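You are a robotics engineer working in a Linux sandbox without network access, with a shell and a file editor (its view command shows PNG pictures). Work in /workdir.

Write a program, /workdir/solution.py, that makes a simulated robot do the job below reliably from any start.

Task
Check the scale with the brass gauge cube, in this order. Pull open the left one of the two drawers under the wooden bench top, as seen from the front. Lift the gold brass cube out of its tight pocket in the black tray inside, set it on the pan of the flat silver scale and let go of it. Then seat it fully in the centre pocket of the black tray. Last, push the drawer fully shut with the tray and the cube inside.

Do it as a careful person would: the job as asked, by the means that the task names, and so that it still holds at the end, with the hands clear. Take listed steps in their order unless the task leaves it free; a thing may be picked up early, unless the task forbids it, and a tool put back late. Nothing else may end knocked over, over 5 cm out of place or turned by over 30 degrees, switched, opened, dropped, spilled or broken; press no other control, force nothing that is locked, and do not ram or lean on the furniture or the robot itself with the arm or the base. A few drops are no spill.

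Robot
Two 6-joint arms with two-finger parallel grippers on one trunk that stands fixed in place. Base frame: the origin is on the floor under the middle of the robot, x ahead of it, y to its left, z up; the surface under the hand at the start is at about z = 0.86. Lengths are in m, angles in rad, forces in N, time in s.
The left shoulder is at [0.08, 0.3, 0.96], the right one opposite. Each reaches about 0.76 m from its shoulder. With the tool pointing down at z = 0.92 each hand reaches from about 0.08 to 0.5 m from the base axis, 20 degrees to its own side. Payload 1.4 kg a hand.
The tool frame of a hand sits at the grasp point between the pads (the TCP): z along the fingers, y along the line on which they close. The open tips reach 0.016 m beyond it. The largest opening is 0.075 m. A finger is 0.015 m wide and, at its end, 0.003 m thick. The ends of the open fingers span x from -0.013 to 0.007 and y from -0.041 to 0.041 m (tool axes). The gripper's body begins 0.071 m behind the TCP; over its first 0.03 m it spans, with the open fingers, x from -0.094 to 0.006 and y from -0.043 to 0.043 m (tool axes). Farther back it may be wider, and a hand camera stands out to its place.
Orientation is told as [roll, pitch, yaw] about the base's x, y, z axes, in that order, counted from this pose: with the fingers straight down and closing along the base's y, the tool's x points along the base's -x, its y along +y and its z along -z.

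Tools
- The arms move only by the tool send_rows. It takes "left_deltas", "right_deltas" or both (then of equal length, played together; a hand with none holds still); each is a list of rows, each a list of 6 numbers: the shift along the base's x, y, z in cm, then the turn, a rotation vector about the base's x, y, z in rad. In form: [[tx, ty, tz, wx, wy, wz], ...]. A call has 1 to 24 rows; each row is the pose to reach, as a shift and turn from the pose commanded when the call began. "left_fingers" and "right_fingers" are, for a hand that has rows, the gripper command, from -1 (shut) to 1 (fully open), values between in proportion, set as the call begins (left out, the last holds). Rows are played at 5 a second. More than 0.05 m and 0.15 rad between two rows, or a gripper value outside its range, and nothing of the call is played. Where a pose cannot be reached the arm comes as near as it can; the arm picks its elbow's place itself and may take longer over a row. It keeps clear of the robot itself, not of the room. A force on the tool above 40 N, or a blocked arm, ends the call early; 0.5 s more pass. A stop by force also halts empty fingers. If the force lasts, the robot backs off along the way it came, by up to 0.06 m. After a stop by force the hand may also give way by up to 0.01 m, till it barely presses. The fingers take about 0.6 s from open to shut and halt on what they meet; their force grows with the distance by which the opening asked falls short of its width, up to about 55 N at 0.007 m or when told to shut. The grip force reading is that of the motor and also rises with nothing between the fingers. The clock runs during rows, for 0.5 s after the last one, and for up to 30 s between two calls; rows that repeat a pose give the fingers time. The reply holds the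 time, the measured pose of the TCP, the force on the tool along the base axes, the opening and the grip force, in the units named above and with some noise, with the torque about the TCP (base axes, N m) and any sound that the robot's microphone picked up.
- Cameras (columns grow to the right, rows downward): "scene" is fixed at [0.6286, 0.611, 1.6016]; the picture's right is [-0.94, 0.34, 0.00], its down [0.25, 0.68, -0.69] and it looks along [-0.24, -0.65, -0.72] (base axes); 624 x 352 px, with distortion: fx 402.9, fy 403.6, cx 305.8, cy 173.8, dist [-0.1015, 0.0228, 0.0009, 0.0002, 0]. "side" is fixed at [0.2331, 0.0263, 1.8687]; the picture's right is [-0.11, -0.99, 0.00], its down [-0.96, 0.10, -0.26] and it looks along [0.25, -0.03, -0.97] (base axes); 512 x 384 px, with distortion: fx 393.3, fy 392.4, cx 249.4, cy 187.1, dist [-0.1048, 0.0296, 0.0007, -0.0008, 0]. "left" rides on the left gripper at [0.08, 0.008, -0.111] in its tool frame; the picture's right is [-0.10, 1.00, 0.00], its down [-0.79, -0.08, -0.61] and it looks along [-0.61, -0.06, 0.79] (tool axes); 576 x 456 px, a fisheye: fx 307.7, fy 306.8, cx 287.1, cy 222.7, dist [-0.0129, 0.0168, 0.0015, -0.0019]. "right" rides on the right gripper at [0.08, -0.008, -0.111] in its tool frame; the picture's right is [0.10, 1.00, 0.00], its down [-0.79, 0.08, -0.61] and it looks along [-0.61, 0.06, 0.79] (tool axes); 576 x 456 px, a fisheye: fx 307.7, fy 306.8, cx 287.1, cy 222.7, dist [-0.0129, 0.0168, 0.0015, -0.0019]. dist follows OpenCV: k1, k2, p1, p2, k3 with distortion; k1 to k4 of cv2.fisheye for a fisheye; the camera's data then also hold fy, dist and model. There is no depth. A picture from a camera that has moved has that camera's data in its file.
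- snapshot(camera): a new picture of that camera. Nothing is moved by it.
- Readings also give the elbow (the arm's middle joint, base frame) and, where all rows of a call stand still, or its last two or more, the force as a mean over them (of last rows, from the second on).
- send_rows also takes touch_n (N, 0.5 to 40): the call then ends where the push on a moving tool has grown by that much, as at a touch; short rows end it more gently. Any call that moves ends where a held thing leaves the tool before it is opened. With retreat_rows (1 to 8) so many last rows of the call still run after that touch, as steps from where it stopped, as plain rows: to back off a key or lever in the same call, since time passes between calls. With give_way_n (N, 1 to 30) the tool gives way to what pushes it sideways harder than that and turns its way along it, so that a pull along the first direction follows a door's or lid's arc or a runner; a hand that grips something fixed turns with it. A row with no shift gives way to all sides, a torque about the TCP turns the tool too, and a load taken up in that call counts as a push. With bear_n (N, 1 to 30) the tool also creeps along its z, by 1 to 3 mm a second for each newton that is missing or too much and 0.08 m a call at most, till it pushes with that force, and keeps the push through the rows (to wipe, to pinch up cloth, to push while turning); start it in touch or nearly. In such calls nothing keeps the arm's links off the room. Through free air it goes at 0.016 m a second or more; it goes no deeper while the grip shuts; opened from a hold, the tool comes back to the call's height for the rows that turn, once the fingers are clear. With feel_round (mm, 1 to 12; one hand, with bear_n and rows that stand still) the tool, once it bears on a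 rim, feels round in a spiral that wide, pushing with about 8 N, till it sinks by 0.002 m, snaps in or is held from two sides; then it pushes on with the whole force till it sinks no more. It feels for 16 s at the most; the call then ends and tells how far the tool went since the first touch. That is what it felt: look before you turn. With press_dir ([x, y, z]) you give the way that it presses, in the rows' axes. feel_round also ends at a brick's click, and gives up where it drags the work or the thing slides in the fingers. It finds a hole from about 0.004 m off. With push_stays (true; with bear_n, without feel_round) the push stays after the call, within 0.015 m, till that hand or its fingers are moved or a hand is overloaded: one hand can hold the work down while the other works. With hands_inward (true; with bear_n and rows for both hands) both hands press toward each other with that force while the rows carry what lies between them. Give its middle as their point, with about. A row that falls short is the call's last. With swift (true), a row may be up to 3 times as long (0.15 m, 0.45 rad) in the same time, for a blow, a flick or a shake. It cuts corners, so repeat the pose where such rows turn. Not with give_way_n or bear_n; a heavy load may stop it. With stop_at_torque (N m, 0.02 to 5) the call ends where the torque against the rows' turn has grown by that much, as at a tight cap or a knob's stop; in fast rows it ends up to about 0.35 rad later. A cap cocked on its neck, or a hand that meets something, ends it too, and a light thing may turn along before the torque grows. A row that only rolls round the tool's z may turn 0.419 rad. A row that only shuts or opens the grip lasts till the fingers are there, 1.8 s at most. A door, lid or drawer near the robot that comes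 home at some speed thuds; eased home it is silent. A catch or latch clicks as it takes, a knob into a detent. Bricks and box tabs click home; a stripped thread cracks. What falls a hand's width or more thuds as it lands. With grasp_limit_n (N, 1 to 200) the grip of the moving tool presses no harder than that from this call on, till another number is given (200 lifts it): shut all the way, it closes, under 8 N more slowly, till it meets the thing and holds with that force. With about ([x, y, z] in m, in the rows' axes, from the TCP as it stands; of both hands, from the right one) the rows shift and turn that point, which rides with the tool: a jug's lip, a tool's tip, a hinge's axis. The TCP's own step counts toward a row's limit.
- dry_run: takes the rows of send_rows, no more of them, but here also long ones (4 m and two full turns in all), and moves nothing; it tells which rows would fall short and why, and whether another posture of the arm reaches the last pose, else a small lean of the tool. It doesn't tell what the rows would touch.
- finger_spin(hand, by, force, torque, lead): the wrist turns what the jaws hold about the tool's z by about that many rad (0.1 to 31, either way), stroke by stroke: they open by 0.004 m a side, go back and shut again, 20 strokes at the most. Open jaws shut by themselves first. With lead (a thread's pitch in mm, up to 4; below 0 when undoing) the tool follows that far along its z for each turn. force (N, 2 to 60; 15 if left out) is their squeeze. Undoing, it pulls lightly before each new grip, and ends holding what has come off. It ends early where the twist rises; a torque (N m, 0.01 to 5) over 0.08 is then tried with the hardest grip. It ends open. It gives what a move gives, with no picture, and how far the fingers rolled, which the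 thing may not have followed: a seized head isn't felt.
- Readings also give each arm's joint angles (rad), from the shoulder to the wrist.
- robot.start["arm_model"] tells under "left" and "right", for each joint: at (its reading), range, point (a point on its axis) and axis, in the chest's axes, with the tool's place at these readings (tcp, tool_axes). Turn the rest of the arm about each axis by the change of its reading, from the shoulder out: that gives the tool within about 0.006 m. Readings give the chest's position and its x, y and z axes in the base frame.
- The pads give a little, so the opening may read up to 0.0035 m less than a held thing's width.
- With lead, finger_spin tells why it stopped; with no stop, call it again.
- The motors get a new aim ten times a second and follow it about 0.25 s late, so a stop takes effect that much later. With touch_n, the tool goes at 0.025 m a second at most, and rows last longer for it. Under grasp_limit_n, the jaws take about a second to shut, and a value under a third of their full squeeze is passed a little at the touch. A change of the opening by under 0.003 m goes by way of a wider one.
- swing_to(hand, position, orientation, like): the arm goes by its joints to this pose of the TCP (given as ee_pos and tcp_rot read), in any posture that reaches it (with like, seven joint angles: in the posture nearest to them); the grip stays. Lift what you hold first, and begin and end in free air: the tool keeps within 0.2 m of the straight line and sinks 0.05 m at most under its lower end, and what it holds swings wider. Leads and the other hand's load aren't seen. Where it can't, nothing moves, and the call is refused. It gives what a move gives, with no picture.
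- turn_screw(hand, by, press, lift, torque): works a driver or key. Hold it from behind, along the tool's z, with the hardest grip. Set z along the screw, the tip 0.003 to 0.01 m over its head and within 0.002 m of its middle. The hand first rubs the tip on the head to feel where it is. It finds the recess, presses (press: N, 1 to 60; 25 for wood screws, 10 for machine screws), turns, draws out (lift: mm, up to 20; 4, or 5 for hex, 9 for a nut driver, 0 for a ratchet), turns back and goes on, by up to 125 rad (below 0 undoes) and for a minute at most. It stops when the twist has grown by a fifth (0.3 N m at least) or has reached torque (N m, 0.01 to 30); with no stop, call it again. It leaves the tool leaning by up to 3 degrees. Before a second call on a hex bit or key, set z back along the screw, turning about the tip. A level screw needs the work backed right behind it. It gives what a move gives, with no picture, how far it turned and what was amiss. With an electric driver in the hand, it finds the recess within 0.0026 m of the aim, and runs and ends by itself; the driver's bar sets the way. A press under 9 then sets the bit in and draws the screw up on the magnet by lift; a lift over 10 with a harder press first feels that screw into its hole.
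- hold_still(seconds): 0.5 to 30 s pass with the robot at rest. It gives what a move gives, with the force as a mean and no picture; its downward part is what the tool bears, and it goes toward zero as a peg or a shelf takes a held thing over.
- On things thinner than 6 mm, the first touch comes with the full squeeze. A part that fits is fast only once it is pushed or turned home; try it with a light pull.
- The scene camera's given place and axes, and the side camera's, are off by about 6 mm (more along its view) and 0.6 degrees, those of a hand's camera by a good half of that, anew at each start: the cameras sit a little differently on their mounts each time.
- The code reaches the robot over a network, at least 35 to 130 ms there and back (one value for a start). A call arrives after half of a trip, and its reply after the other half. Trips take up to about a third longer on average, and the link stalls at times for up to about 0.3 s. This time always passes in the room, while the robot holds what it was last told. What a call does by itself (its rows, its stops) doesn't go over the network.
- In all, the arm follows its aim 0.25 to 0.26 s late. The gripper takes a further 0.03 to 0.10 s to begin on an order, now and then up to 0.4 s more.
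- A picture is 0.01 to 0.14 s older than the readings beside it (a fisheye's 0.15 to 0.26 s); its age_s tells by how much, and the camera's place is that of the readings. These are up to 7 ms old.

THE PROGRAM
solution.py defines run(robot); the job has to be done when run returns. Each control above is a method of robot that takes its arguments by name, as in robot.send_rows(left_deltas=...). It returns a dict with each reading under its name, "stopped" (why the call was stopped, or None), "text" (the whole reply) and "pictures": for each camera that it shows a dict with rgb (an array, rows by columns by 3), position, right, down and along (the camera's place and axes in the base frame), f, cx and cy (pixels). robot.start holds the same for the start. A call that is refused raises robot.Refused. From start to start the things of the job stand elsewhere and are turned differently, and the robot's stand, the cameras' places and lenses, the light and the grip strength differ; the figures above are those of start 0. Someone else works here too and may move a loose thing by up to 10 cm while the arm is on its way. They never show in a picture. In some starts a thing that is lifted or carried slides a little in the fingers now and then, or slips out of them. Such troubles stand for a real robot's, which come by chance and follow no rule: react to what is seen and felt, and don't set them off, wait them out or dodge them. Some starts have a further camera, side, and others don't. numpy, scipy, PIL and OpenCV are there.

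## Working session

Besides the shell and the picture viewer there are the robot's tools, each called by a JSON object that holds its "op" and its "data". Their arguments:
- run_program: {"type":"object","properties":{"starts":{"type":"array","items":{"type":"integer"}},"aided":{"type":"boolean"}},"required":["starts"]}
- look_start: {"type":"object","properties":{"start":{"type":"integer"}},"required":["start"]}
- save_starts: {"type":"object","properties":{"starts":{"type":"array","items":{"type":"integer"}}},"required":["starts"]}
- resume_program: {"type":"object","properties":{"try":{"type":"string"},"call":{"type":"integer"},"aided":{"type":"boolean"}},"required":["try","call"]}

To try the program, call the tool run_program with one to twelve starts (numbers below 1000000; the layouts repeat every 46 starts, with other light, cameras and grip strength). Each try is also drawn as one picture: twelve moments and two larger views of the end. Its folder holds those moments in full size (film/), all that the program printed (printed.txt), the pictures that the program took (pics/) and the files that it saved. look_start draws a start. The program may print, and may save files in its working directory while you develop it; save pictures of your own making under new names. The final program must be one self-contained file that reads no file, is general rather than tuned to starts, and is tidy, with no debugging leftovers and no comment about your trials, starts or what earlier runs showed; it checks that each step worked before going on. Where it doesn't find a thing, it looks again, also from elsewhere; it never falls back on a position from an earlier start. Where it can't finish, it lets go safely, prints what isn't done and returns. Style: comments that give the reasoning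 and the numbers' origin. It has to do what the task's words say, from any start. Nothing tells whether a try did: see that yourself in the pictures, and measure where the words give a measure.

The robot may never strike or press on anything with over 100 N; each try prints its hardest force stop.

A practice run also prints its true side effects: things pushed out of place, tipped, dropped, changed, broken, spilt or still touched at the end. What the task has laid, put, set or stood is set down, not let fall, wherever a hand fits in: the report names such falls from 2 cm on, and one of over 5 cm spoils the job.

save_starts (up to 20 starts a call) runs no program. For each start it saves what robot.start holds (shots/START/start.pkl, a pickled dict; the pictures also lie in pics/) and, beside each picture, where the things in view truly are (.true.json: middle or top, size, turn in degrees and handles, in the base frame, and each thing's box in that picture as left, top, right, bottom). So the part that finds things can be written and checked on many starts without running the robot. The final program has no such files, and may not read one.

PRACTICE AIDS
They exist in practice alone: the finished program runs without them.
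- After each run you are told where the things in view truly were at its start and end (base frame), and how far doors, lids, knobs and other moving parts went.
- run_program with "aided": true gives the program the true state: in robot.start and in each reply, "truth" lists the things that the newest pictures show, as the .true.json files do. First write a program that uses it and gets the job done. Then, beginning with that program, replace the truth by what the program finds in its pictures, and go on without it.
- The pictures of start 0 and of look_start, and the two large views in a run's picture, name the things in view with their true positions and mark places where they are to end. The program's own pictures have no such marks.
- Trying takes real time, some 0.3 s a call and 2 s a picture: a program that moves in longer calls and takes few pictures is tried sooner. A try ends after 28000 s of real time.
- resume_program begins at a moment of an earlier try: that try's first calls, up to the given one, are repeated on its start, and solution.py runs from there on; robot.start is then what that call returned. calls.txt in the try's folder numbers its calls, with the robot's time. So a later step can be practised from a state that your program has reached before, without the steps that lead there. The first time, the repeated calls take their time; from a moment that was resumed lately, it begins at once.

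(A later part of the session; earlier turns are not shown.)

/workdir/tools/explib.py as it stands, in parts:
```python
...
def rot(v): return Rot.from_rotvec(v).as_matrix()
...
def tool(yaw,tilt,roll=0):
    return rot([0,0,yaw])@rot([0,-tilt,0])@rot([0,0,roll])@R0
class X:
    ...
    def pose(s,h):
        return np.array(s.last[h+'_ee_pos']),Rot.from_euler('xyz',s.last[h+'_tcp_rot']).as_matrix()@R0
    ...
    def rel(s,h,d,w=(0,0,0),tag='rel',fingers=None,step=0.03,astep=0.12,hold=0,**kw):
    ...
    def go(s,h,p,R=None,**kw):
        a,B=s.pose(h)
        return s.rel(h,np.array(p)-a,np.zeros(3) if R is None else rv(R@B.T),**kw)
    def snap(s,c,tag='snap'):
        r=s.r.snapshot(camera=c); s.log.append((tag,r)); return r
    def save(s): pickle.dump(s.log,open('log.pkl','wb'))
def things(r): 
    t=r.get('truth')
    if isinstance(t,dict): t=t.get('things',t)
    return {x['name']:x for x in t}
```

{"op": "run_program", "data": {"starts": [1], "aided": true}}

```text
start 1: the program ran to its end; ended at 9 s after 12 calls; force stops 0; side effects: none; picture: runs/004_start1/film.png
truly, at the start (base frame, m): left inspection bench drawer middle [0.869, 0.034, 0.737], slid to 0.0 (shut 0.0, open 0.445); parts scale pan top [0.818, -0.15, 0.878], turned -90.0 degrees; parts scale tare button middle [0.714, -0.205, 0.879], slid to -0.0 (shut 0.0, open 0.002)
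truly, at the end (base frame, m): left inspection bench drawer middle [0.869, 0.034, 0.737], slid to 0.0 (shut 0.0, open 0.445); parts scale pan top [0.818, -0.15, 0.878], turned -90.0 degrees; blue cube tray middle [0.79, 0.1, 0.865], turned -90.0 degrees; parts scale middle [0.8, -0.15, 0.869], turned -90.0 degrees; parts scale tare button middle [0.714, -0.205, 0.879], slid to -0.0 (shut 0.0, open 0.002)
truly, parts that move: left inspection bench drawer slides from 0 (shut) to 445 (open) mm: 0 at the start, 0 to 0 on the way, 0 at the end; parts scale tare button slides from 0 (shut) to 2 (open) mm: -0 at the start, -0 to -0 on the way, -0 at the end
]
right_ft_force: [-0.3, 0.8, -0.1]
right_torque: [-0.02, 0.01, -0.02]
right_finger_gap: 0.0752
right_grip_force: 0.1
right_joint angles: [0.473, 0.155, 0.0, 1.573, 1.414, 1.566, 0.473]
right_elbow: [0.1129, -0.2735, 1.2202]
left joints allow a turn about the tool's z of: [2.618, -1.396]
chest position: [-0.0001, -0.0001, 0.9601]
chest axes: [[1.0, 0.0, 0.0], [0.0, 1.0, 0.0], [0.0, 0.0, 1.0]]
dict_keys(['stopped', 'text', 'time_s', 'left_ee_pos', 'left_tcp_rot', 'left_ft_force', 'left_torque', 'left_finger_gap', 'left_grip_force', 'left_joint angles', 'left_elbow', 'right_ee_pos', 'right_tcp_rot', 'right_ft_force', 'right_torque', 'right_finger_gap', 'right_grip_force', 'right_joint angles', 'right_elbow', "left joints allow a turn about the tool's z of", 'chest position', 'chest axes', 'truth', 'pictures'])
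taken
dict_keys(['stopped', 'text', 'taken', 'truth', 'pictures'])
look2 t 3.8 p [0.518, 0.0326, 0.8322] rot [-0.005, -0.967, 0.007] F [-0.4, 0.0, 3.1] gap 0.0751 0.1 q [0.658, 0.667, 0.0, 1.812, -0.19, 2.098, 0.417] stop None []
look3 t 7.2 p [0.5591, 0.0363, 0.8094] rot [1.154, -0.009, -1.559] F [0.7, -0.3, 1.6] gap 0.0751 0.1 q [0.728, 0.977, 0.0, 1.703, -0.571, 2.232, -1.21] stop None []
look4 t 8.6 p [0.6227, 0.0348, 0.781] rot [1.138, 0.005, -1.576] F [-7.3, 5.1, 4.0] gap 0.0751 0.0 q [0.644, 1.189, 0.0, 1.368, -0.463, 2.143, -1.274] stop None []
{'stopped': None, 'text': 'right hand would fall short: row 1 (row 1: the arm is stretched; short by 0.056 m and 0.122 rad; no clear posture reaches the last pose from here)', 'right hand would fall short': 'row 1 (row 1: the arm is stretched; short by 0.056 m and 0.122 rad; no clear posture reaches the last pose from here)', 'truth': [{'name': 'left inspection bench drawer', 'centre': [0.869, 0.034, 0.737], 'handles': [[0.676, 0.034, 0.758]], 'moves': 'slides', 'axis': [-1.0, 0.0, 0.0], 'now': 0.0, 'shut_open': [0.0, 0.445]}, {'name': 'parts scale pan', 'top': [0.818, -0.15, 0.878], 'size': [0.146, 0.14], 'yaw': -90.0}, {'name': 'blue cube tray', 'centre': [0.79, 0.1, 0.865], 'size': [0.136, 0.136, 0.011], 'yaw': -90.0, 'tilt': 0, 'foot_top_z': [0.86, 0.871]}, {'name': 'parts scale', 'centre': [0.8, -0.15, 0.869], 'size': [0.17, 0.22, 0.018], 'yaw': -90.0, 'tilt': 0, 'foot_top_z': [0.86, 0.878]}, {'name': 'parts scale tare button', 'centre': [0.714, -0.205, 0.879], 'handles': [[0.714, -0.205, 0.881]], 'moves': 'slides', 'axis': [0.0, 0.0, -1.0], 'now': -0.0, 'shut_open': [0.0, 0.002]}], 'pictures': {}}
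```

```bash
cd /workdir; ls -R runs/004_start1 | head -50; cut -c1-400 runs/004_start1/printed.txt | head -30; cat runs/004_start1/calls.txt | cut -c1-200; cat > tools/mont.py <<'E'
import sys,cv2,numpy as np
def mont(files,out,cols=3,scale=1.0,gamma=1.0):
    ims=[]
    for f in files:
        im=cv2.imread(f) if isinstance(f,str) else f
        if gamma!=1: im=((im/255.)**gamma*255).astype('uint8')
        if scale!=1: im=cv2.resize(im,None,fx=scale,fy=scale,interpolation=cv2.INTER_CUBIC if scale>1 else cv2.INTER_AREA)
        im=im.copy()
        if isinstance(f,str): cv2.putText(im,f.split('/')[-1][:-4],(4,14),0,0.45,(0,0,255),1)
        ims.append(im)
    h=max(i.shape[0] for i in ims); w=max(i.shape[1] for i in ims)
    ims=[np.pad(i,((0,h-i.shape[0]),(0,w-i.shape[1]),(0,0))) for i in ims]
    while len(ims)%cols: ims.append(np.zeros_like(ims[0]))
    cv2.imwrite(out,np.vstack([np.hstack(ims[k:k+cols]) for k in range(0,len(ims),cols)]))
if __name__=='__main__':
    mont(sys.argv[4:],sys.argv[1],int(sys.argv[2]),float(sys.argv[3]))
E
python3 tools/mont.py pics/a.png 3 1 runs/004_start1/pics/00[1-9]*.png runs/004_start1/pics/01*.png
```

```text
runs/004_start1:
calls.txt
film
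film.png
log.pkl
pics
printed.txt
solution.py

runs/004_start1/film:
00_0s.png
01_0s.png
02_7s.png
03_7s.png
04_7s.png
05_7s.png
06_7s.png
07_9s.png
08_9s.png
09_9s.png
10_9s.png
11_9s.png

runs/004_start1/pics:
000_left.json
000_left.png
000_right.json
000_right.png
000_scene.json
000_scene.png
000_side.json
000_side.png
002_left.json
002_left.png
004_left.json
004_left.png
007_left.json
007_left.png
008_scene.json
008_scene.png
009_side.json
009_side.png
011_left.json
011_left.png
012_scene.json
012_scene.png
[{'name': 'left inspection bench drawer', 'centre': [0.869, 0.034, 0.737], 'handles': [[0.676, 0.034, 0.758]], 'moves': 'slides', 'axis': [-1.0, 0.0, 0.0], 'now': 0.0, 'shut_open': [0.0, 0.445]}, {'name': 'parts scale pan', 'top': [0.818, -0.15, 0.878], 'size': [0.146, 0.14], 'yaw': -90.0}, {'name': 'parts scale tare button', 'centre': [0.714, -0.205, 0.879], 'handles': [[0.714, -0.205, 0.881]], '
['Refused', 'start']
look t 2.2 p [0.4531, 0.0316, 0.9102] rot [-0.012, -0.696, 0.003] F [3.0, -1.9, 1.0] gap 0.0751 0.0 q [0.695, 0.447, 0.0, 1.646, 0.471, 1.986, 0.569] stop None []
time_s: 2.2
left_ee_pos: [0.4531, 0.0316, 0.9102]
left_tcp_rot: [-0.012, -0.696, 0.003]
left_ft_force: [3.0, -1.9, 1.0]
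left_torque: [-0.03, 0.1, -0.06]
left_finger_gap: 0.0751
left_grip_force: 0.0
left_joint angles: [0.695, 0.447, 0.0, 1.646, 0.471, 1.986, 0.569]
left_elbow: [0.165, 0.2152, 1.1976]
right_ee_pos: [0.2935, -0.1571, 1.0013]
right_tcp_rot: [0.005, 0.003, 0.0]
right_ft_force: [-0.3, 0.8, -0.1]
right_torque: [-0.02, 0.01, -0.02]
right_finger_gap: 0.0752
right_grip_force: 0.1
right_joint angles: [0.473, 0.155, 0.0, 1.573, 1.414, 1.566, 0.473]
right_elbow: [0.1129, -0.2735, 1.2202]
left joints allow a turn about the tool's z of: [2.618, -1.396]
chest position: [-0.0001, -0.0001, 0.9601]
chest axes: [[1.0, 0.0, 0.0], [0.0, 1.0, 0.0], [0.0, 0.0, 1.0]]
dict_keys(['stopped', 'text', 'time_s', 'left_ee_pos', 'left_tcp_rot', 'left_ft_force', 'left_torque', 'left_finger_gap', 'left_grip_force', 'left_joint angles', 'left_elbow', 'right_ee_pos', 'right_tcp_rot', 'right_ft_force', 'right_torque', 'right_finger_gap', 'right_grip_force', 'right_joint angles', 'right_elbow', "left joints allow a turn about the tool's z of", 'chest position', 'chest axes'
taken
dict_keys(['stopped', 'text', 'taken', 'truth', 'pictures'])
look2 t 3.8 p [0.518, 0.0326, 0.8322] rot [-0.005, -0.967, 0.007] F [-0.4, 0.0, 3.1] gap 0.0751 0.1 q [0.658, 0.667, 0.0, 1.812, -0.19, 2.098, 0.417] stop None []
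look3 t 7.2 p [0.5591, 0.0363, 0.8094] rot [1.154, -0.009, -1.559] F [0.7, -0.3, 1.6] gap 0.0751 0.1 q [0.728, 0.977, 0.0, 1.703, -0.571, 2.232, -1.21] stop None []
look4 t 8.6 p [0.6227, 0.0348, 0.781] rot [1.138, 0.005, -1.576] F [-7.3, 5.1, 4.0] gap 0.0751 0.0 q [0.644, 1.189, 0.0, 1.368, -0.463, 2.143, -1.274] stop None []
{'stopped': None, 'text': 'right hand would fall short: row 1 (row 1: the arm is stretched; short by 0.056 m and 0.122 rad; no clear posture reaches the last pose from here)', 'right hand would fall short': 'row 1 (row 1: the arm is stretched; short by 0.056 m and 0.122 rad; no clear posture reaches the last pose from here)', 'truth': [{'name': 'left inspection bench drawer', 'centre': [0.869, 0.0
1 2.2 s send_rows
2 2.3 s snapshot
3 3.8 s send_rows
4 3.8 s snapshot
5 7.2 s send_rows
6 7.2 s snapshot
7 7.3 s snapshot
8 7.4 s snapshot
9 8.6 s send_rows
10 8.6 s snapshot
11 8.7 s snapshot
12 8.8 s dry_run
```

View /workdir/pics/a.png

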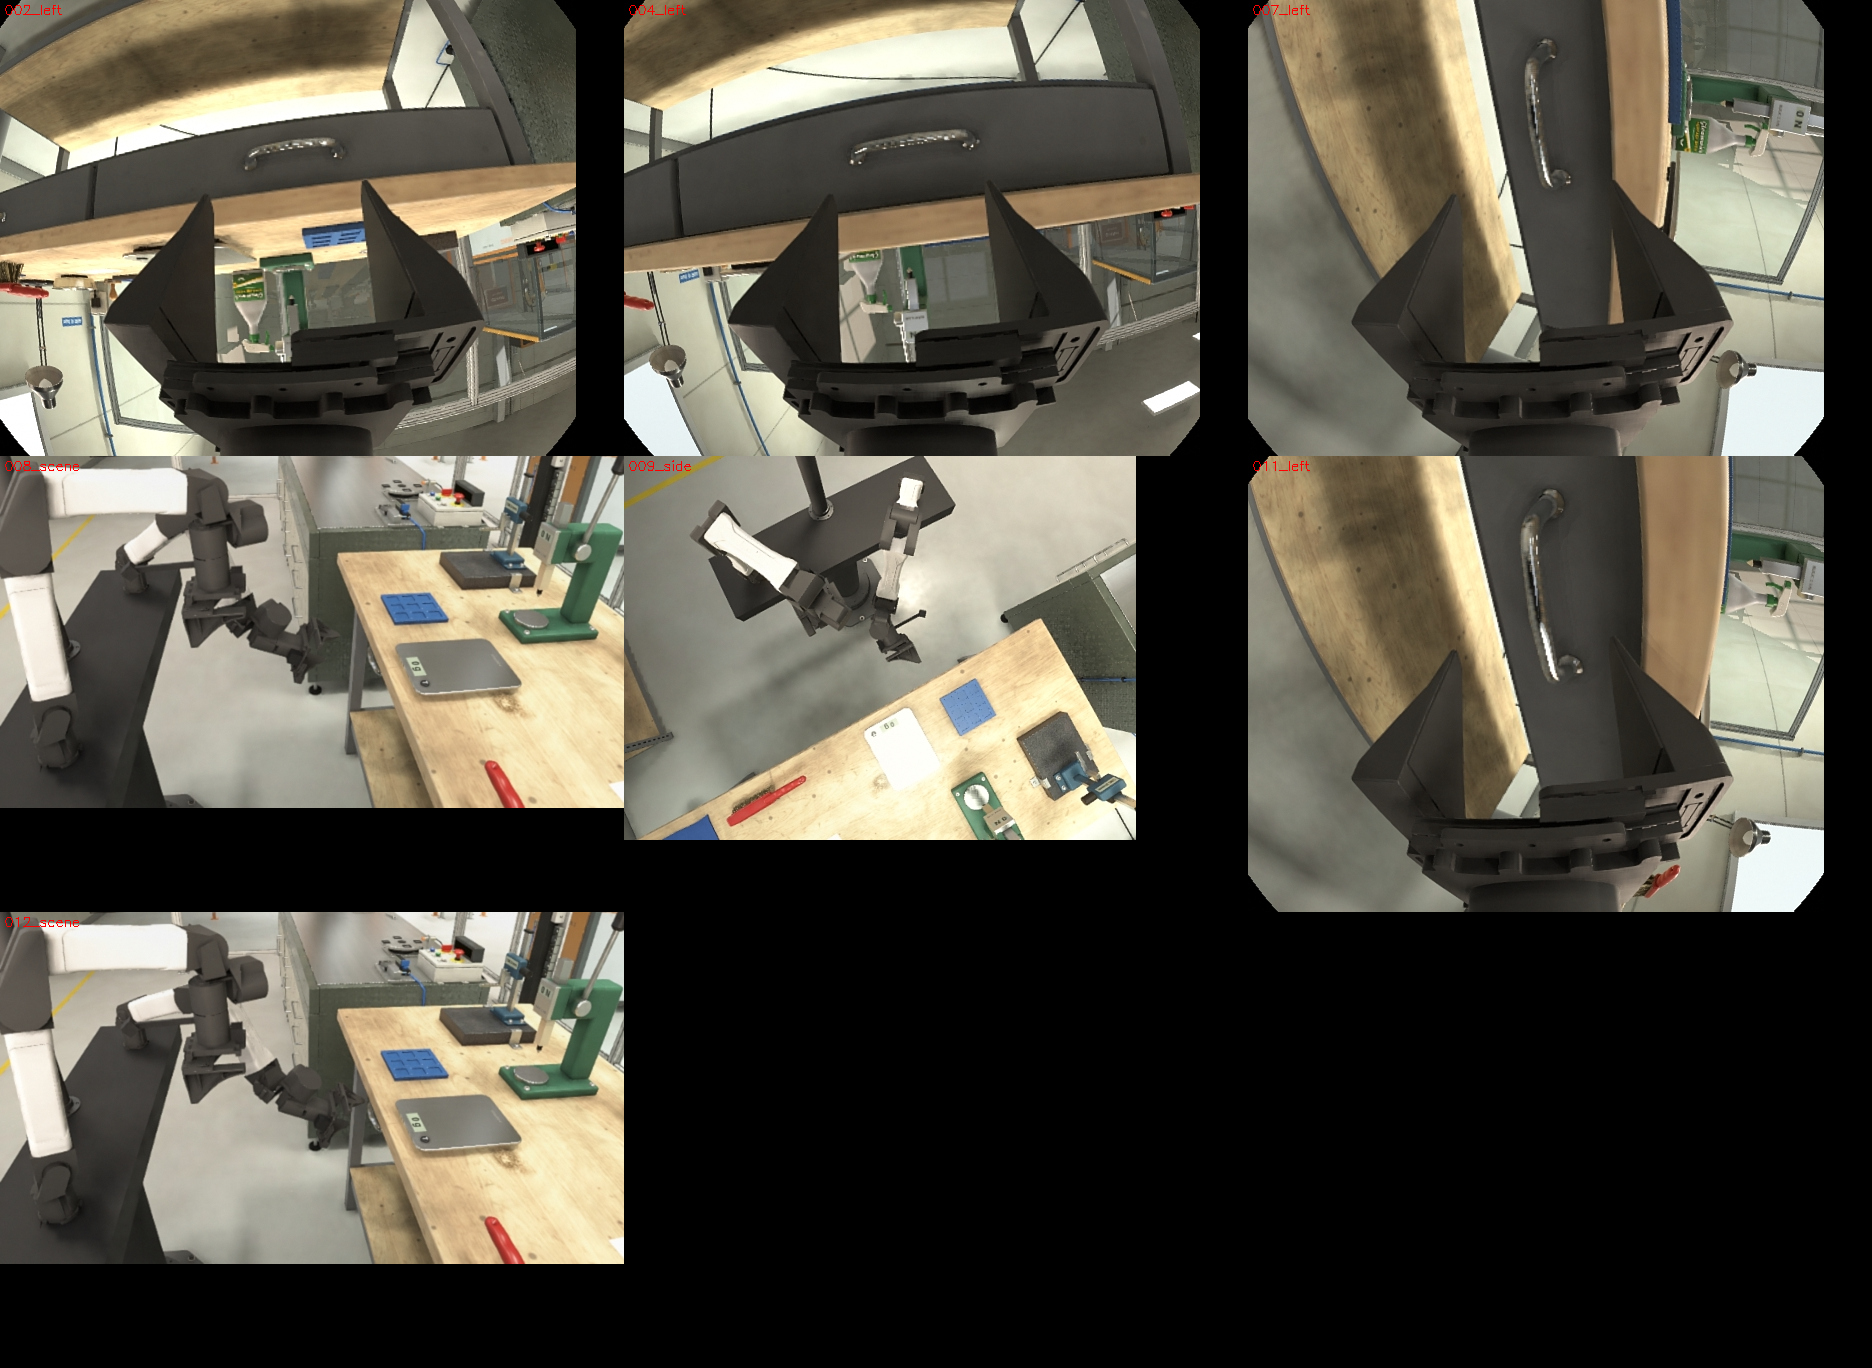

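```bash
cd /workdir; cat tools/explib.py > solution.py; cat >> solution.py <<'E'
def run(robot):
    x=X(robot)
    d=things(robot.start)['left inspection bench drawer']
    H=np.array(d['handles'][0]); u=-np.array(d['axis']); u/=np.linalg.norm(u); yaw=np.arctan2(u[1],u[0])
    def T(t): return tool(yaw,np.radians(t))@rot([0,0,np.pi/2])
    try:
        r=x.go('left',H-0.12*u+[0,0,0.05],T(65),tag='look3',fingers=0.3)
        r=x.go('left',H-0.05*u+[0,0,0.022],T(65),tag='look4'); x.snap('left')
        r=x.go('left',H+0.003*u,T(65),tag='at',step=0.01); x.snap('left')
        r=x.rel('left',[0,0,0],fingers=-1,hold=4,tag='shut'); print(r['text']);x.snap('left')
        for k,t in enumerate([65,58,48,38]):
            r=x.go('left',H-0.1*(k+1)*u,T(t),tag='pull',step=0.015); x.snap('side'); 
            print(things(r)['left inspection bench drawer'])
        x.snap('left')
        r=x.rel('left',[0,0,0],fingers=0.3,hold=3,tag='open')
        a,B=x.pose('left')
        x.go('left',a-0.05*B[:,2],tag='back')
        x.go('left',[0.3,0.25,0.98],tool(0,0),tag='up',fingers=1)
        r=x.snap('side'); x.snap('scene'); print(r['truth'])
        x.go('right',[0.5,0.0,0.88],tool(0,0.1),tag='over');r=x.snap('right'); print(r['truth'])
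    finally: x.save()
E
```

```text
(no output)
```

{"op": "run_program", "data": {"starts": [1], "aided": true}}

```text
start 1: the program ran to its end; ended at 26 s after 23 calls; force stops 0; side effects: brass cube was dragged, not carried; picture: runs/005_start1/film.png
truly, at the start (base frame, m): left inspection bench drawer middle [0.869, 0.034, 0.737], slid to 0.0 (shut 0.0, open 0.445); parts scale pan top [0.818, -0.15, 0.878], turned -90.0 degrees; parts scale tare button middle [0.714, -0.205, 0.879], slid to -0.0 (shut 0.0, open 0.002)
truly, at the end (base frame, m): left inspection bench drawer middle [0.504, 0.034, 0.737], slid to 0.3657 (shut 0.0, open 0.445); brass cube middle [0.436, -0.127, 0.727], turned -90.0 degrees; parts scale pan top [0.818, -0.15, 0.878], turned -90.0 degrees; black sample tray middle centre pocket top [0.478, -0.085, 0.715], turned -90.0 degrees; steel cube middle [0.436, -0.043, 0.727], turned -90.0 degrees; plastic cube middle [0.52, -0.043, 0.727], turned -90.0 degrees; black sample tray middle [0.478, -0.085, 0.712], turned -90.0 degrees; parts scale tare button middle [0.714, -0.205, 0.879], slid to -0.0 (shut 0.0, open 0.002); blue cube tray middle [0.79, 0.1, 0.865], turned -90.0 degrees; parts scale middle [0.8, -0.15, 0.869], turned -90.0 degrees
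truly, parts that move: left inspection bench drawer slides from 0 (shut) to 445 (open) mm: 0 at the start, 0 to 365.7 on the way, 365.7 at the end; parts scale tare button slides from 0 (shut) to 2 (open) mm: -0 at the start, -0 to -0 on the way, -0 at the end
: [0.715, 0.74]}, {'name': 'parts scale pan', 'top': [0.818, -0.15, 0.878], 'size': [0.146, 0.14], 'yaw': -90.0}, {'name': 'black sample tray middle centre pocket', 'top': [0.478, -0.085, 0.715], 'size': [0.028, 0.028], 'yaw': -90.0}, {'name': 'steel cube', 'centre': [0.436, -0.043, 0.727], 'size': [0.025, 0.025, 0.025], 'yaw': -90.0, 'tilt': 0, 'foot_top_z': [0.715, 0.74]}, {'name': 'black sample tray', 'centre': [0.478, -0.085, 0.712], 'size': [0.136, 0.136, 0.011], 'yaw': -90.0, 'tilt': 0, 'foot_top_z': [0.707, 0.718]}, {'name': 'plastic cube', 'centre': [0.52, -0.043, 0.727], 'size': [0.025, 0.025, 0.025], 'yaw': -90.0, 'tilt': 0, 'foot_top_z': [0.715, 0.74]}, {'name': 'parts scale tare button', 'centre': [0.714, -0.205, 0.879], 'handles': [[0.714, -0.205, 0.881]], 'moves': 'slides', 'axis': [0.0, 0.0, -1.0], 'now': -0.0, 'shut_open': [0.0, 0.002]}]
over t 25.8 p [0.4579, -0.0336, 0.9071] rot [0.012, -0.086, -0.002] F [6.1, 3.5, 0.2] gap 0.0752 0.1 q [0.553, 1.086, 0.0, 0.456, 1.52, 1.606, 0.553] stop None []
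[{'name': 'left inspection bench drawer', 'centre': [0.504, 0.034, 0.737], 'handles': [[0.31, 0.034, 0.758]], 'moves': 'slides', 'axis': [-1.0, 0.0, 0.0], 'now': 0.3657, 'shut_open': [0.0, 0.445]}, {'name': 'brass cube', 'centre': [0.436, -0.127, 0.727], 'size': [0.025, 0.025, 0.025], 'yaw': -90.0, 'tilt': 0, 'foot_top_z': [0.715, 0.74]}, {'name': 'parts scale pan', 'top': [0.818, -0.15, 0.878], 'size': [0.146, 0.14], 'yaw': -90.0}, {'name': 'black sample tray middle centre pocket', 'top': [0.478, -0.085, 0.715], 'size': [0.028, 0.028], 'yaw': -90.0}, {'name': 'steel cube', 'centre': [0.436, -0.043, 0.727], 'size': [0.025, 0.025, 0.025], 'yaw': -90.0, 'tilt': 0, 'foot_top_z': [0.715, 0.74]}, {'name': 'plastic cube', 'centre': [0.52, -0.043, 0.727], 'size': [0.025, 0.025, 0.025], 'yaw': -90.0, 'tilt': 0, 'foot_top_z': [0.715, 0.74]}, {'name': 'black sample tray', 'centre': [0.478, -0.085, 0.712], 'size': [0.136, 0.136, 0.011], 'yaw': -90.0, 'tilt': 0, 'foot_top_z': [0.707, 0.718]}, {'name': 'parts scale tare button', 'centre': [0.714, -0.205, 0.879], 'handles': [[0.714, -0.205, 0.881]], 'moves': 'slides', 'axis': [0.0, 0.0, -1.0], 'now': -0.0, 'shut_open': [0.0, 0.002]}, {'name': 'blue cube tray', 'centre': [0.79, 0.1, 0.865], 'size': [0.136, 0.136, 0.011], 'yaw': -90.0, 'tilt': 0, 'foot_top_z': [0.86, 0.871]}, {'name': 'parts scale', 'centre': [0.8, -0.15, 0.869], 'size': [0.17, 0.22, 0.018], 'yaw': -90.0, 'tilt': 0, 'foot_top_z': [0.86, 0.878]}]
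```

```bash
cd /workdir; cut -c1-250 runs/005_start1/printed.txt | grep -v '^right_\|^left_\|^chest'; python3 tools/mont.py pics/a.png 3 1 $(ls runs/005_start1/pics/*.png | grep -v /000_)
```

```text
look3 t 3.8 p [0.5514, 0.0345, 0.8106] rot [1.138, 0.0, -1.566] F [-1.7, 1.5, 2.9] gap 0.049 0.1 q [0.738, 0.956, 0.0, 1.726, -0.55, 2.234, -1.203] stop None []
look4 t 5.0 p [0.6286, 0.0301, 0.7826] rot [1.143, -0.009, -1.569] F [-7.3, 4.7, 3.9] gap 0.049 0.1 q [0.644, 1.208, 0.0, 1.316, -0.436, 2.147, -1.262] stop None []
at t 6.8 p [0.6798, 0.0348, 0.7606] rot [1.136, 0.003, -1.572] F [-10.1, 6.2, 4.7] gap 0.049 0.0 q [0.583, 1.429, 0.0, 0.927, -0.279, 2.093, -1.304] stop None []
shut t 8.8 p [0.6795, 0.0351, 0.7594] rot [1.136, -0.045, -1.548] F [-4.9, 2.1, 3.4] gap 0.0109 60.2 q [0.583, 1.429, 0.0, 0.923, -0.274, 2.094, -1.25] stop None []
time_s: 8.8
left joints allow a turn about the tool's z of: [0.698, -3.316]
pull t 11.1 p [0.5907, 0.0304, 0.7593] rot [1.177, -0.065, -1.59] F [5.9, -1.8, -0.2] gap 0.0105 59.6 q [0.682, 1.187, 0.0, 1.534, -0.672, 2.152, -1.223] stop None []
{'name': 'left inspection bench drawer', 'centre': [0.783, 0.034, 0.737], 'handles': [[0.59, 0.034, 0.758]], 'moves': 'slides', 'axis': [-1.0, 0.0, 0.0], 'now': 0.0863, 'shut_open': [0.0, 0.445]}
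pull t 13.3 p [0.4797, 0.0297, 0.7562] rot [1.014, -0.052, -1.555] F [5.9, 0.3, 0.0] gap 0.0109 59.8 q [0.84, 0.951, 0.0, 1.894, -0.534, 2.243, -0.991] stop None []
{'name': 'left inspection bench drawer', 'centre': [0.673, 0.034, 0.737], 'handles': [[0.48, 0.034, 0.758]], 'moves': 'slides', 'axis': [-1.0, 0.0, 0.0], 'now': 0.1962, 'shut_open': [0.0, 0.445]}
pull t 15.3 p [0.3765, 0.03, 0.7542] rot [0.838, -0.033, -1.534] F [4.6, 0.5, -0.7] gap 0.0106 60.0 q [1.018, 0.777, 0.0, 2.073, -0.232, 2.258, -0.693] stop None []
{'name': 'left inspection bench drawer', 'centre': [0.572, 0.034, 0.737], 'handles': [[0.379, 0.034, 0.758]], 'moves': 'slides', 'axis': [-1.0, 0.0, 0.0], 'now': 0.2971, 'shut_open': [0.0, 0.445]}
pull t 17.2 p [0.3063, 0.03, 0.7536] rot [0.731, -0.033, -1.553] F [3.9, 1.1, 0.1] gap 0.0111 59.7 q [1.161, 0.679, 0.0, 2.169, -0.065, 2.224, -0.503] stop None []
{'name': 'left inspection bench drawer', 'centre': [0.504, 0.034, 0.737], 'handles': [[0.31, 0.034, 0.758]], 'moves': 'slides', 'axis': [-1.0, 0.0, 0.0], 'now': 0.3657, 'shut_open': [0.0, 0.445]}
open t 18.9 p [0.2921, 0.0499, 0.7521] rot [0.654, 0.166, -1.681] F [0.6, -1.8, -1.8] gap 0.0483 0.0 q [1.182, 0.679, 0.0, 2.176, 0.065, 2.211, -0.628] stop None []
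back t 19.6 p [0.2919, 0.05, 0.7523] rot [0.653, 0.167, -1.681] F [0.6, -1.4, -2.7] gap 0.0483 0.0 q [1.183, 0.679, 0.0, 2.176, 0.066, 2.211, -0.628] stop None []
up t 23.4 p [0.2964, 0.2479, 0.98] rot [0.007, 0.003, -0.015] F [-1.9, -0.8, -3.0] gap 0.0749 0.0 q [0.188, 0.054, 0.0, 1.77, 1.323, 1.576, 0.173] stop None []
[{'name': 'left inspection bench drawer', 'centre': [0.504, 0.034, 0.737], 'handles': [[0.31, 0.034, 0.758]], 'moves': 'slides', 'axis': [-1.0, 0.0, 0.0], 'now': 0.3657, 'shut_open': [0.0, 0.445]}, {'name': 'brass cube', 'centre': [0.436, -0.127, 0.7
over t 25.8 p [0.4579, -0.0336, 0.9071] rot [0.012, -0.086, -0.002] F [6.1, 3.5, 0.2] gap 0.0752 0.1 q [0.553, 1.086, 0.0, 0.456, 1.52, 1.606, 0.553] stop None []
[{'name': 'left inspection bench drawer', 'centre': [0.504, 0.034, 0.737], 'handles': [[0.31, 0.034, 0.758]], 'moves': 'slides', 'axis': [-1.0, 0.0, 0.0], 'now': 0.3657, 'shut_open': [0.0, 0.445]}, {'name': 'brass cube', 'centre': [0.436, -0.127, 0.7
```

View /workdir/pics/a.png

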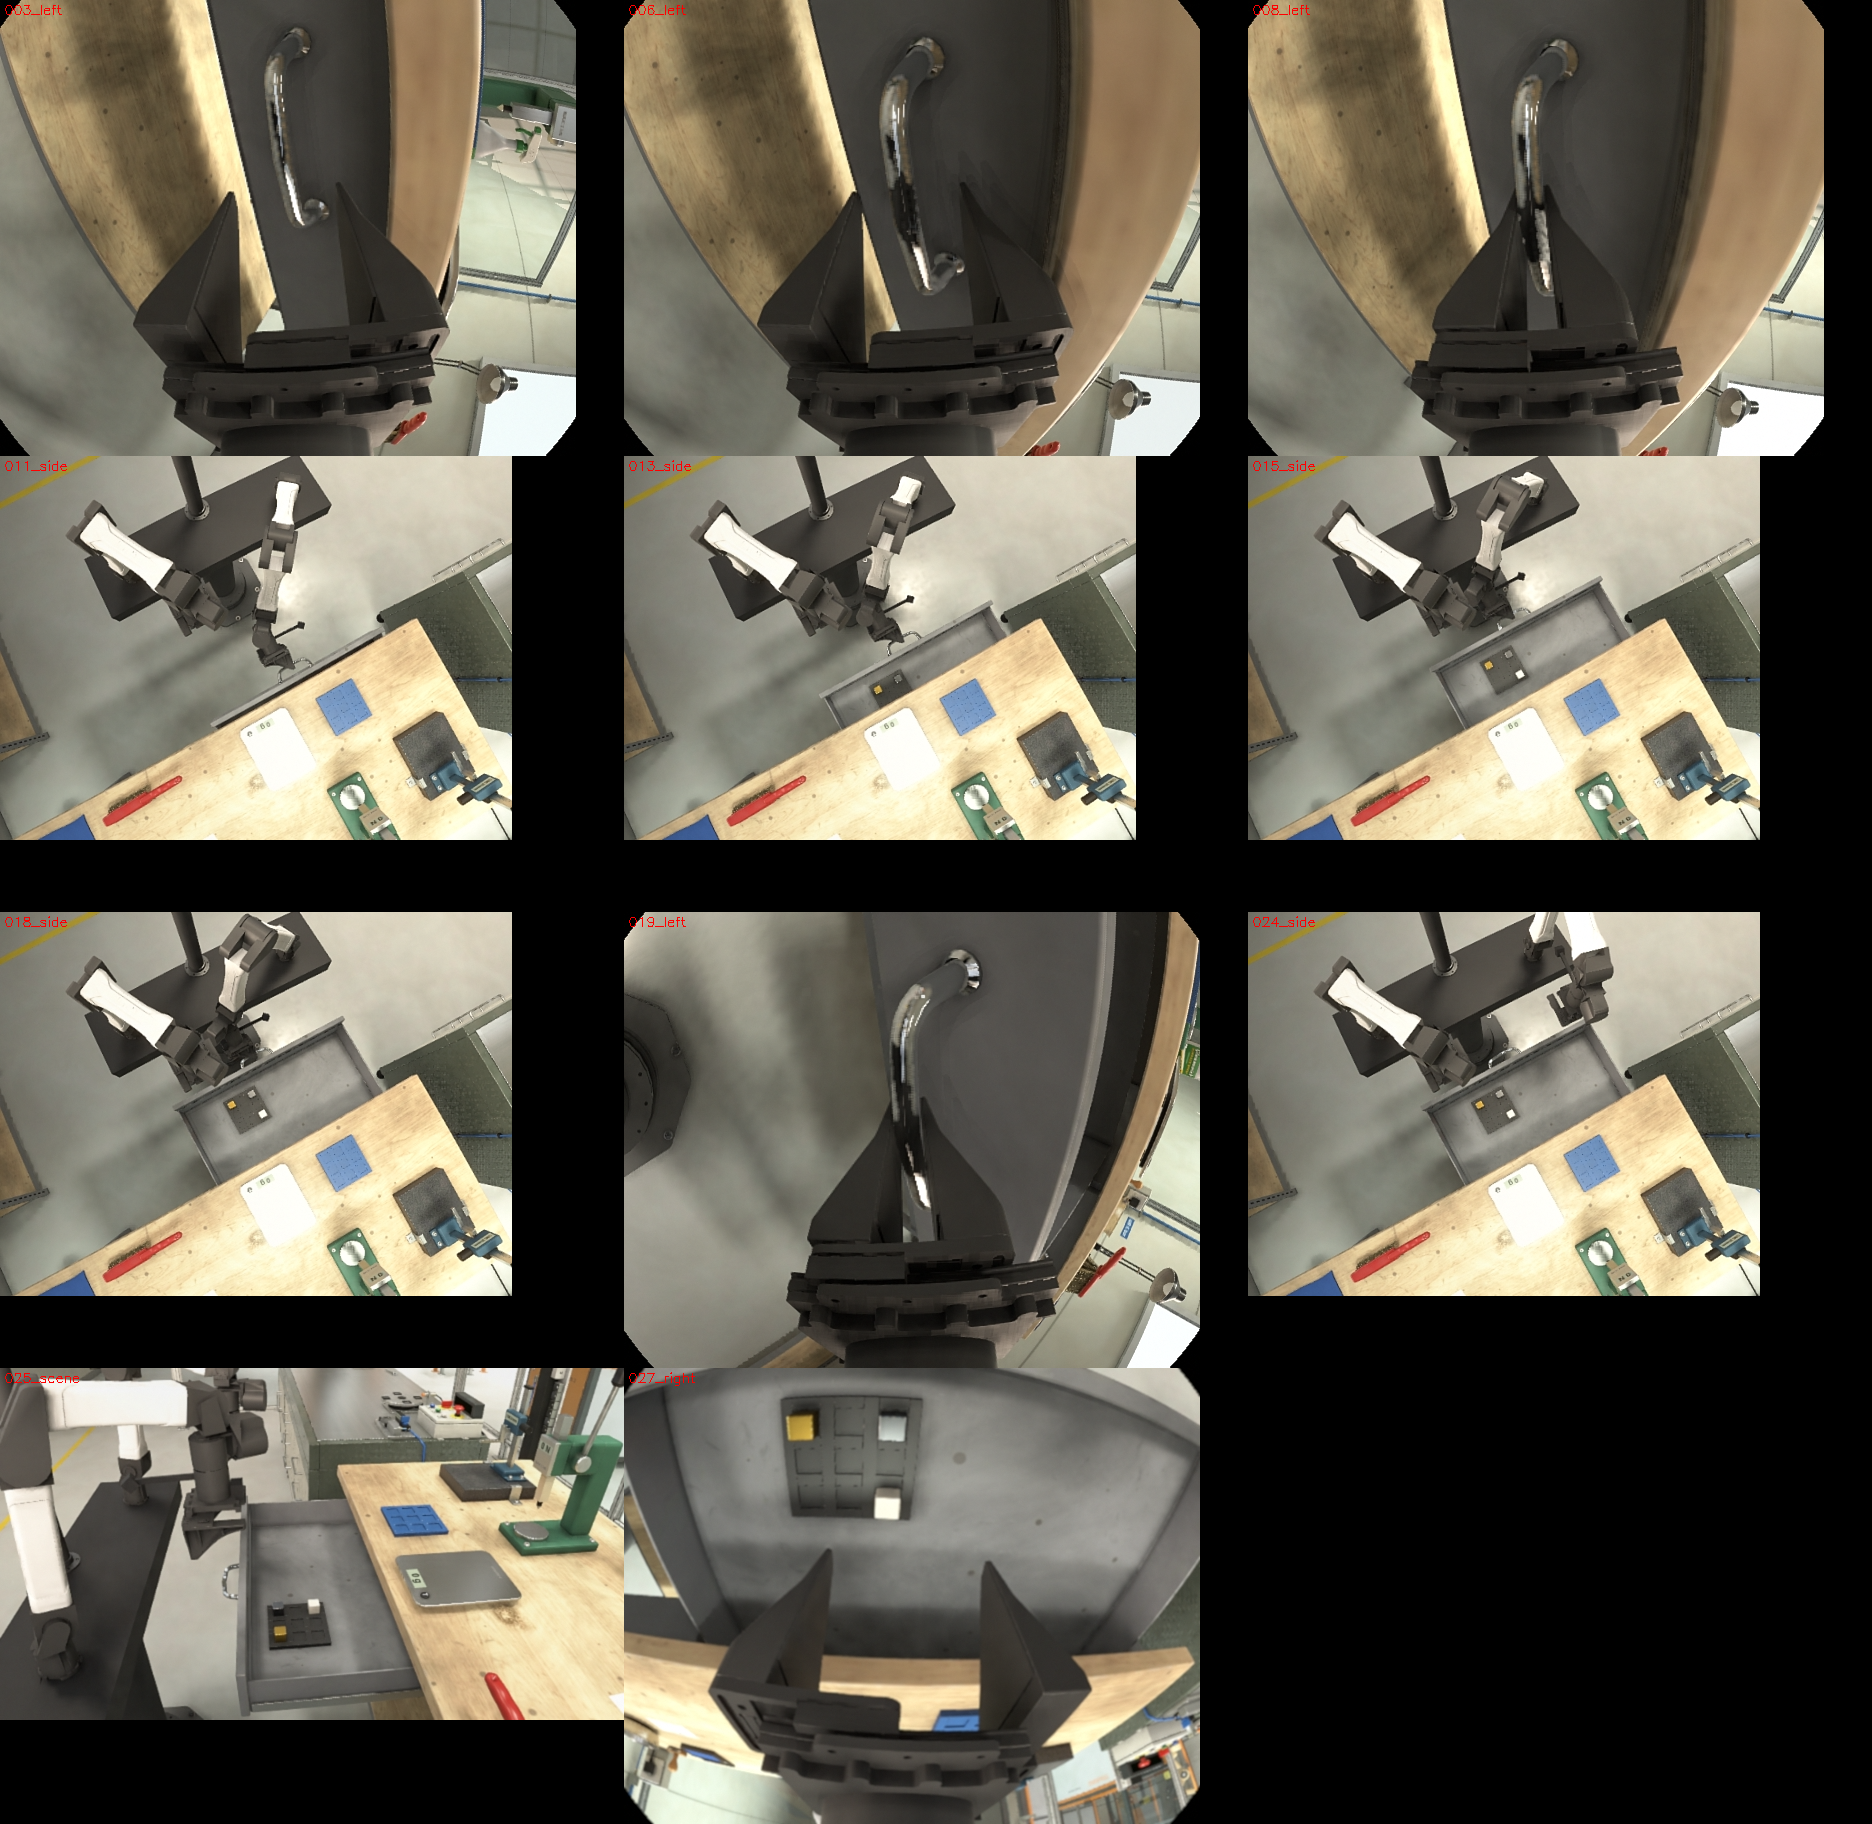

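```bash
cd /workdir; cat tools/explib.py > solution.py; cat >> solution.py <<'E'
def run(robot):
    x=X(robot)
    d=things(robot.start)['left inspection bench drawer']
    H=np.array(d['handles'][0]); u=-np.array(d['axis']); u/=np.linalg.norm(u); yaw=np.arctan2(u[1],u[0]); v=np.array([-u[1],u[0],0])
    try:
        # side views of the right gripper from the left camera
        x.go('left',[0.3,0.35,1.15],tool(0,0.5),tag='L')
        x.go('right',[0.40,-0.08,1.1],tool(0,0.0),tag='R',fingers=-0.33)
        x.go('left',[0.38,0.12,1.2],tool(-np.pi/2,np.radians(60)),tag='L')
        x.snap('left'); x.snap('right')
        x.go('right',[0.40,-0.08,1.1],tool(np.pi/2,0.0),tag='R')
        x.snap('left')
        x.go('left',[0.3,0.35,1.15],tool(0,0.5),tag='L')
        P=H+0.17*u-0.36*v
        x.go('right',[0.40,-0.3,1.1],tool(yaw,0.6),tag='R')
        x.go('right',[P[0],P[1],1.02],tool(yaw,np.radians(75)),tag='R')
        x.go('right',[P[0],P[1],0.96],tool(yaw,np.radians(75)),tag='R')
        x.snap('right'); x.snap('scene')
        r=x.rel('right',[0,0,-0.08],tag='down',step=0.005,touch_n=8); print(r['text'])
        x.snap('right'); x.snap('scene');x.snap('side')
        r=x.rel('right',[0,0,0],tag='still',hold=3)
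        r=x.rel('right',[0,0,0.1],tag='up')
    finally: x.save()
E
```

```text
(no output)
```

{"op": "run_program", "data": {"starts": [2], "aided": true}}

```text
start 2: the program ran to its end; ended at 22 s after 19 calls; force stops 0; side effects: none; picture: runs/006_start2/film.png
truly, at the start (base frame, m): left inspection bench drawer middle [0.78, -0.308, 0.737], slid to 0.0 (shut 0.0, open 0.445); parts scale pan top [0.614, -0.402, 0.878], turned -135.0 degrees; parts scale tare button middle [0.501, -0.367, 0.879], slid to -0.0 (shut 0.0, open 0.002); parts scale middle [0.601, -0.389, 0.869], turned -135.0 degrees; hand brush middle [0.247, -0.644, 0.899], turned -132.0 degrees
truly, at the end (base frame, m): left inspection bench drawer middle [0.78, -0.308, 0.737], slid to 0.0 (shut 0.0, open 0.445); parts scale pan top [0.614, -0.402, 0.878], turned -135.0 degrees; parts scale tare button middle [0.501, -0.367, 0.879], slid to -0.0 (shut 0.0, open 0.002); parts scale middle [0.601, -0.389, 0.869], turned -135.0 degrees; inspection card middle [0.467, -0.778, 0.86], turned -131.0 degrees; hand brush middle [0.247, -0.644, 0.899], turned -132.0 degrees; press ram middle [0.863, -0.467, 1.07], slid to -0.0 (shut 0.0, open 0.038); ink pad middle [0.608, -0.919, 0.868], turned -135.0 degrees; press lever middle [0.875, -0.536, 1.217], turned to -0.0 degrees (shut 0.0, open 90.0); reject dish middle [0.396, -0.933, 0.881], turned -135.0 degrees; right inspection bench drawer middle [0.28, -0.809, 0.737], slid to 0.0 (shut 0.0, open 0.445)
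truly, parts that move: left inspection bench drawer slides from 0 (shut) to 445 (open) mm: 0 at the start, 0 to 0 on the way, 0 at the end; parts scale tare button slides from 0 (shut) to 2 (open) mm: -0 at the start, -0 to -0 on the way, -0 at the end; press ram slides from 0 (shut) to 38 (open) mm: -0 at the start, -0 to -0 on the way, -0 at the end; press lever turns from 0 (shut) to 90 (open) degrees: -0 at the start, -0 to -0 on the way, -0 at the end; right inspection bench drawer slides from 0 (shut) to 445 (open) mm: 0 at the start, 0 to 0 on the way, 0 at the end
.0749 0.1 q [0.063, 0.044, 0.0, 1.059, 1.529, 0.782, -0.791] stop None []
R t 6.6 p [0.2993, -0.2502, 1.0354] rot [0.009, -0.011, 0.047] F [-6.3, -0.5, -4.2] gap 0.0247 0.1 q [0.176, 0.07, 0.0, 1.529, 1.529, 1.564, 0.129] stop None []
L t 9.3 p [0.3046, 0.3485, 1.1488] rot [-0.007, -0.515, -0.019] F [0.5, -0.4, -1.3] gap 0.0749 0.0 q [-0.246, -0.166, 0.0, 1.29, 1.518, 1.435, -0.232] stop None []
R t 11.8 p [0.3986, -0.2981, 1.0988] rot [-0.012, -0.588, -0.771] F [-3.6, -2.4, -3.3] gap 0.0247 0.2 q [0.14, 0.105, 0.0, 1.265, 1.393, 2.033, 0.824] stop None []
R t 14.5 p [0.5126, -0.5478, 1.0279] rot [0.051, -1.33, -0.834] F [0.6, 0.4, 3.1] gap 0.0247 0.0 q [-0.389, 0.176, 0.0, 2.002, -0.347, 1.951, 0.11] stop None []
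R t 15.8 p [0.5086, -0.5451, 0.9582] rot [0.005, -1.309, -0.789] F [0.8, 0.3, 0.3] gap 0.0247 0.0 q [-0.387, 0.29, 0.0, 2.152, -0.588, 1.953, 0.108] stop None []
down t 18.3 p [0.5086, -0.5453, 0.9284] rot [-0.012, -1.302, -0.772] F [-0.5, -0.3, -0.2] gap 0.0247 0.0 q [-0.387, 0.365, 0.0, 2.189, -0.691, 1.953, 0.108] stop stopped in row 8 (right hand): the force on the tool changed by as much as was asked; the commanded pose now lies on the row's line, as far along as the tool got []
time_s: 18.3
left_ee_pos: [0.3043, 0.3488, 1.1486]
left_tcp_rot: [-0.007, -0.513, -0.019]
left_ft_force: [-0.5, 0.4, 0.7]
left_torque: [-0.01, -0.02, 0.02]
left_finger_gap: 0.0749
left_grip_force: 0.1
left_joint angles: [-0.248, -0.166, 0.0, 1.292, 1.518, 1.435, -0.234]
left_elbow: [0.0351, 0.2918, 1.2198]
right_ee_pos: [0.5086, -0.5453, 0.9284]
right_tcp_rot: [-0.012, -1.302, -0.772]
right_ft_force: [-0.5, -0.3, -0.2]
right_torque: [0.26, 0.24, 0.01]
right_finger_gap: 0.0247
right_grip_force: 0.0
right_joint angles: [-0.387, 0.365, 0.0, 2.189, -0.691, 1.953, 0.108]
right_elbow: [0.1665, -0.343, 1.2037]
right joints allow a turn about the tool's z of: [1.92, -2.094]
chest position: [-0.0, 0.0001, 0.96]
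chest axes: [[1.0, 0.0, 0.0001], [0.0, 1.0, -0.0001], [-0.0001, 0.0001, 1.0]]
stopped in row 8 (right hand): the force on the tool changed by as much as was asked; the commanded pose now lies on the row's line, as far along as the tool got
still t 20.1 p [0.5086, -0.5455, 0.9284] rot [-0.012, -1.302, -0.773] F [0.3, -1.3, 0.0] gap 0.0247 0.0 q [-0.387, 0.365, 0.0, 2.189, -0.691, 1.953, 0.108] stop None []
up t 21.5 p [0.5062, -0.5457, 1.0187] rot [-0.033, -1.287, -0.754] F [1.0, 0.5, -4.7] gap 0.0247 0.1 q [-0.389, 0.169, 0.0, 2.007, -0.298, 1.953, 0.108] stop None []
```

```bash
cd /workdir; cut -c1-250 runs/006_start2/printed.txt | head -8; python3 tools/mont.py pics/a.png 3 1 $(ls runs/006_start2/pics/*.png | grep -v /000_)
```

```text
L t 1.8 p [0.3025, 0.3504, 1.1457] rot [0.002, -0.492, 0.002] F [2.8, -1.6, -0.8] gap 0.0749 0.0 q [-0.243, -0.159, 0.0, 1.293, 1.527, 1.459, -0.213] stop None []
R t 2.7 p [0.2967, -0.2572, 1.0349] rot [0.009, -0.007, 0.002] F [-3.4, -0.9, -2.7] gap 0.0247 0.1 q [0.147, 0.058, 0.0, 1.546, 1.531, 1.564, 0.147] stop None []
L t 5.5 p [0.3537, 0.1858, 1.1865] rot [-0.143, -0.901, -1.0] F [-3.1, 0.9, -4.9] gap 0.0749 0.1 q [0.063, 0.044, 0.0, 1.059, 1.529, 0.782, -0.791] stop None []
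R t 6.6 p [0.2993, -0.2502, 1.0354] rot [0.009, -0.011, 0.047] F [-6.3, -0.5, -4.2] gap 0.0247 0.1 q [0.176, 0.07, 0.0, 1.529, 1.529, 1.564, 0.129] stop None []
L t 9.3 p [0.3046, 0.3485, 1.1488] rot [-0.007, -0.515, -0.019] F [0.5, -0.4, -1.3] gap 0.0749 0.0 q [-0.246, -0.166, 0.0, 1.29, 1.518, 1.435, -0.232] stop None []
R t 11.8 p [0.3986, -0.2981, 1.0988] rot [-0.012, -0.588, -0.771] F [-3.6, -2.4, -3.3] gap 0.0247 0.2 q [0.14, 0.105, 0.0, 1.265, 1.393, 2.033, 0.824] stop None []
R t 14.5 p [0.5126, -0.5478, 1.0279] rot [0.051, -1.33, -0.834] F [0.6, 0.4, 3.1] gap 0.0247 0.0 q [-0.389, 0.176, 0.0, 2.002, -0.347, 1.951, 0.11] stop None []
R t 15.8 p [0.5086, -0.5451, 0.9582] rot [0.005, -1.309, -0.789] F [0.8, 0.3, 0.3] gap 0.0247 0.0 q [-0.387, 0.29, 0.0, 2.152, -0.588, 1.953, 0.108] stop None []
```

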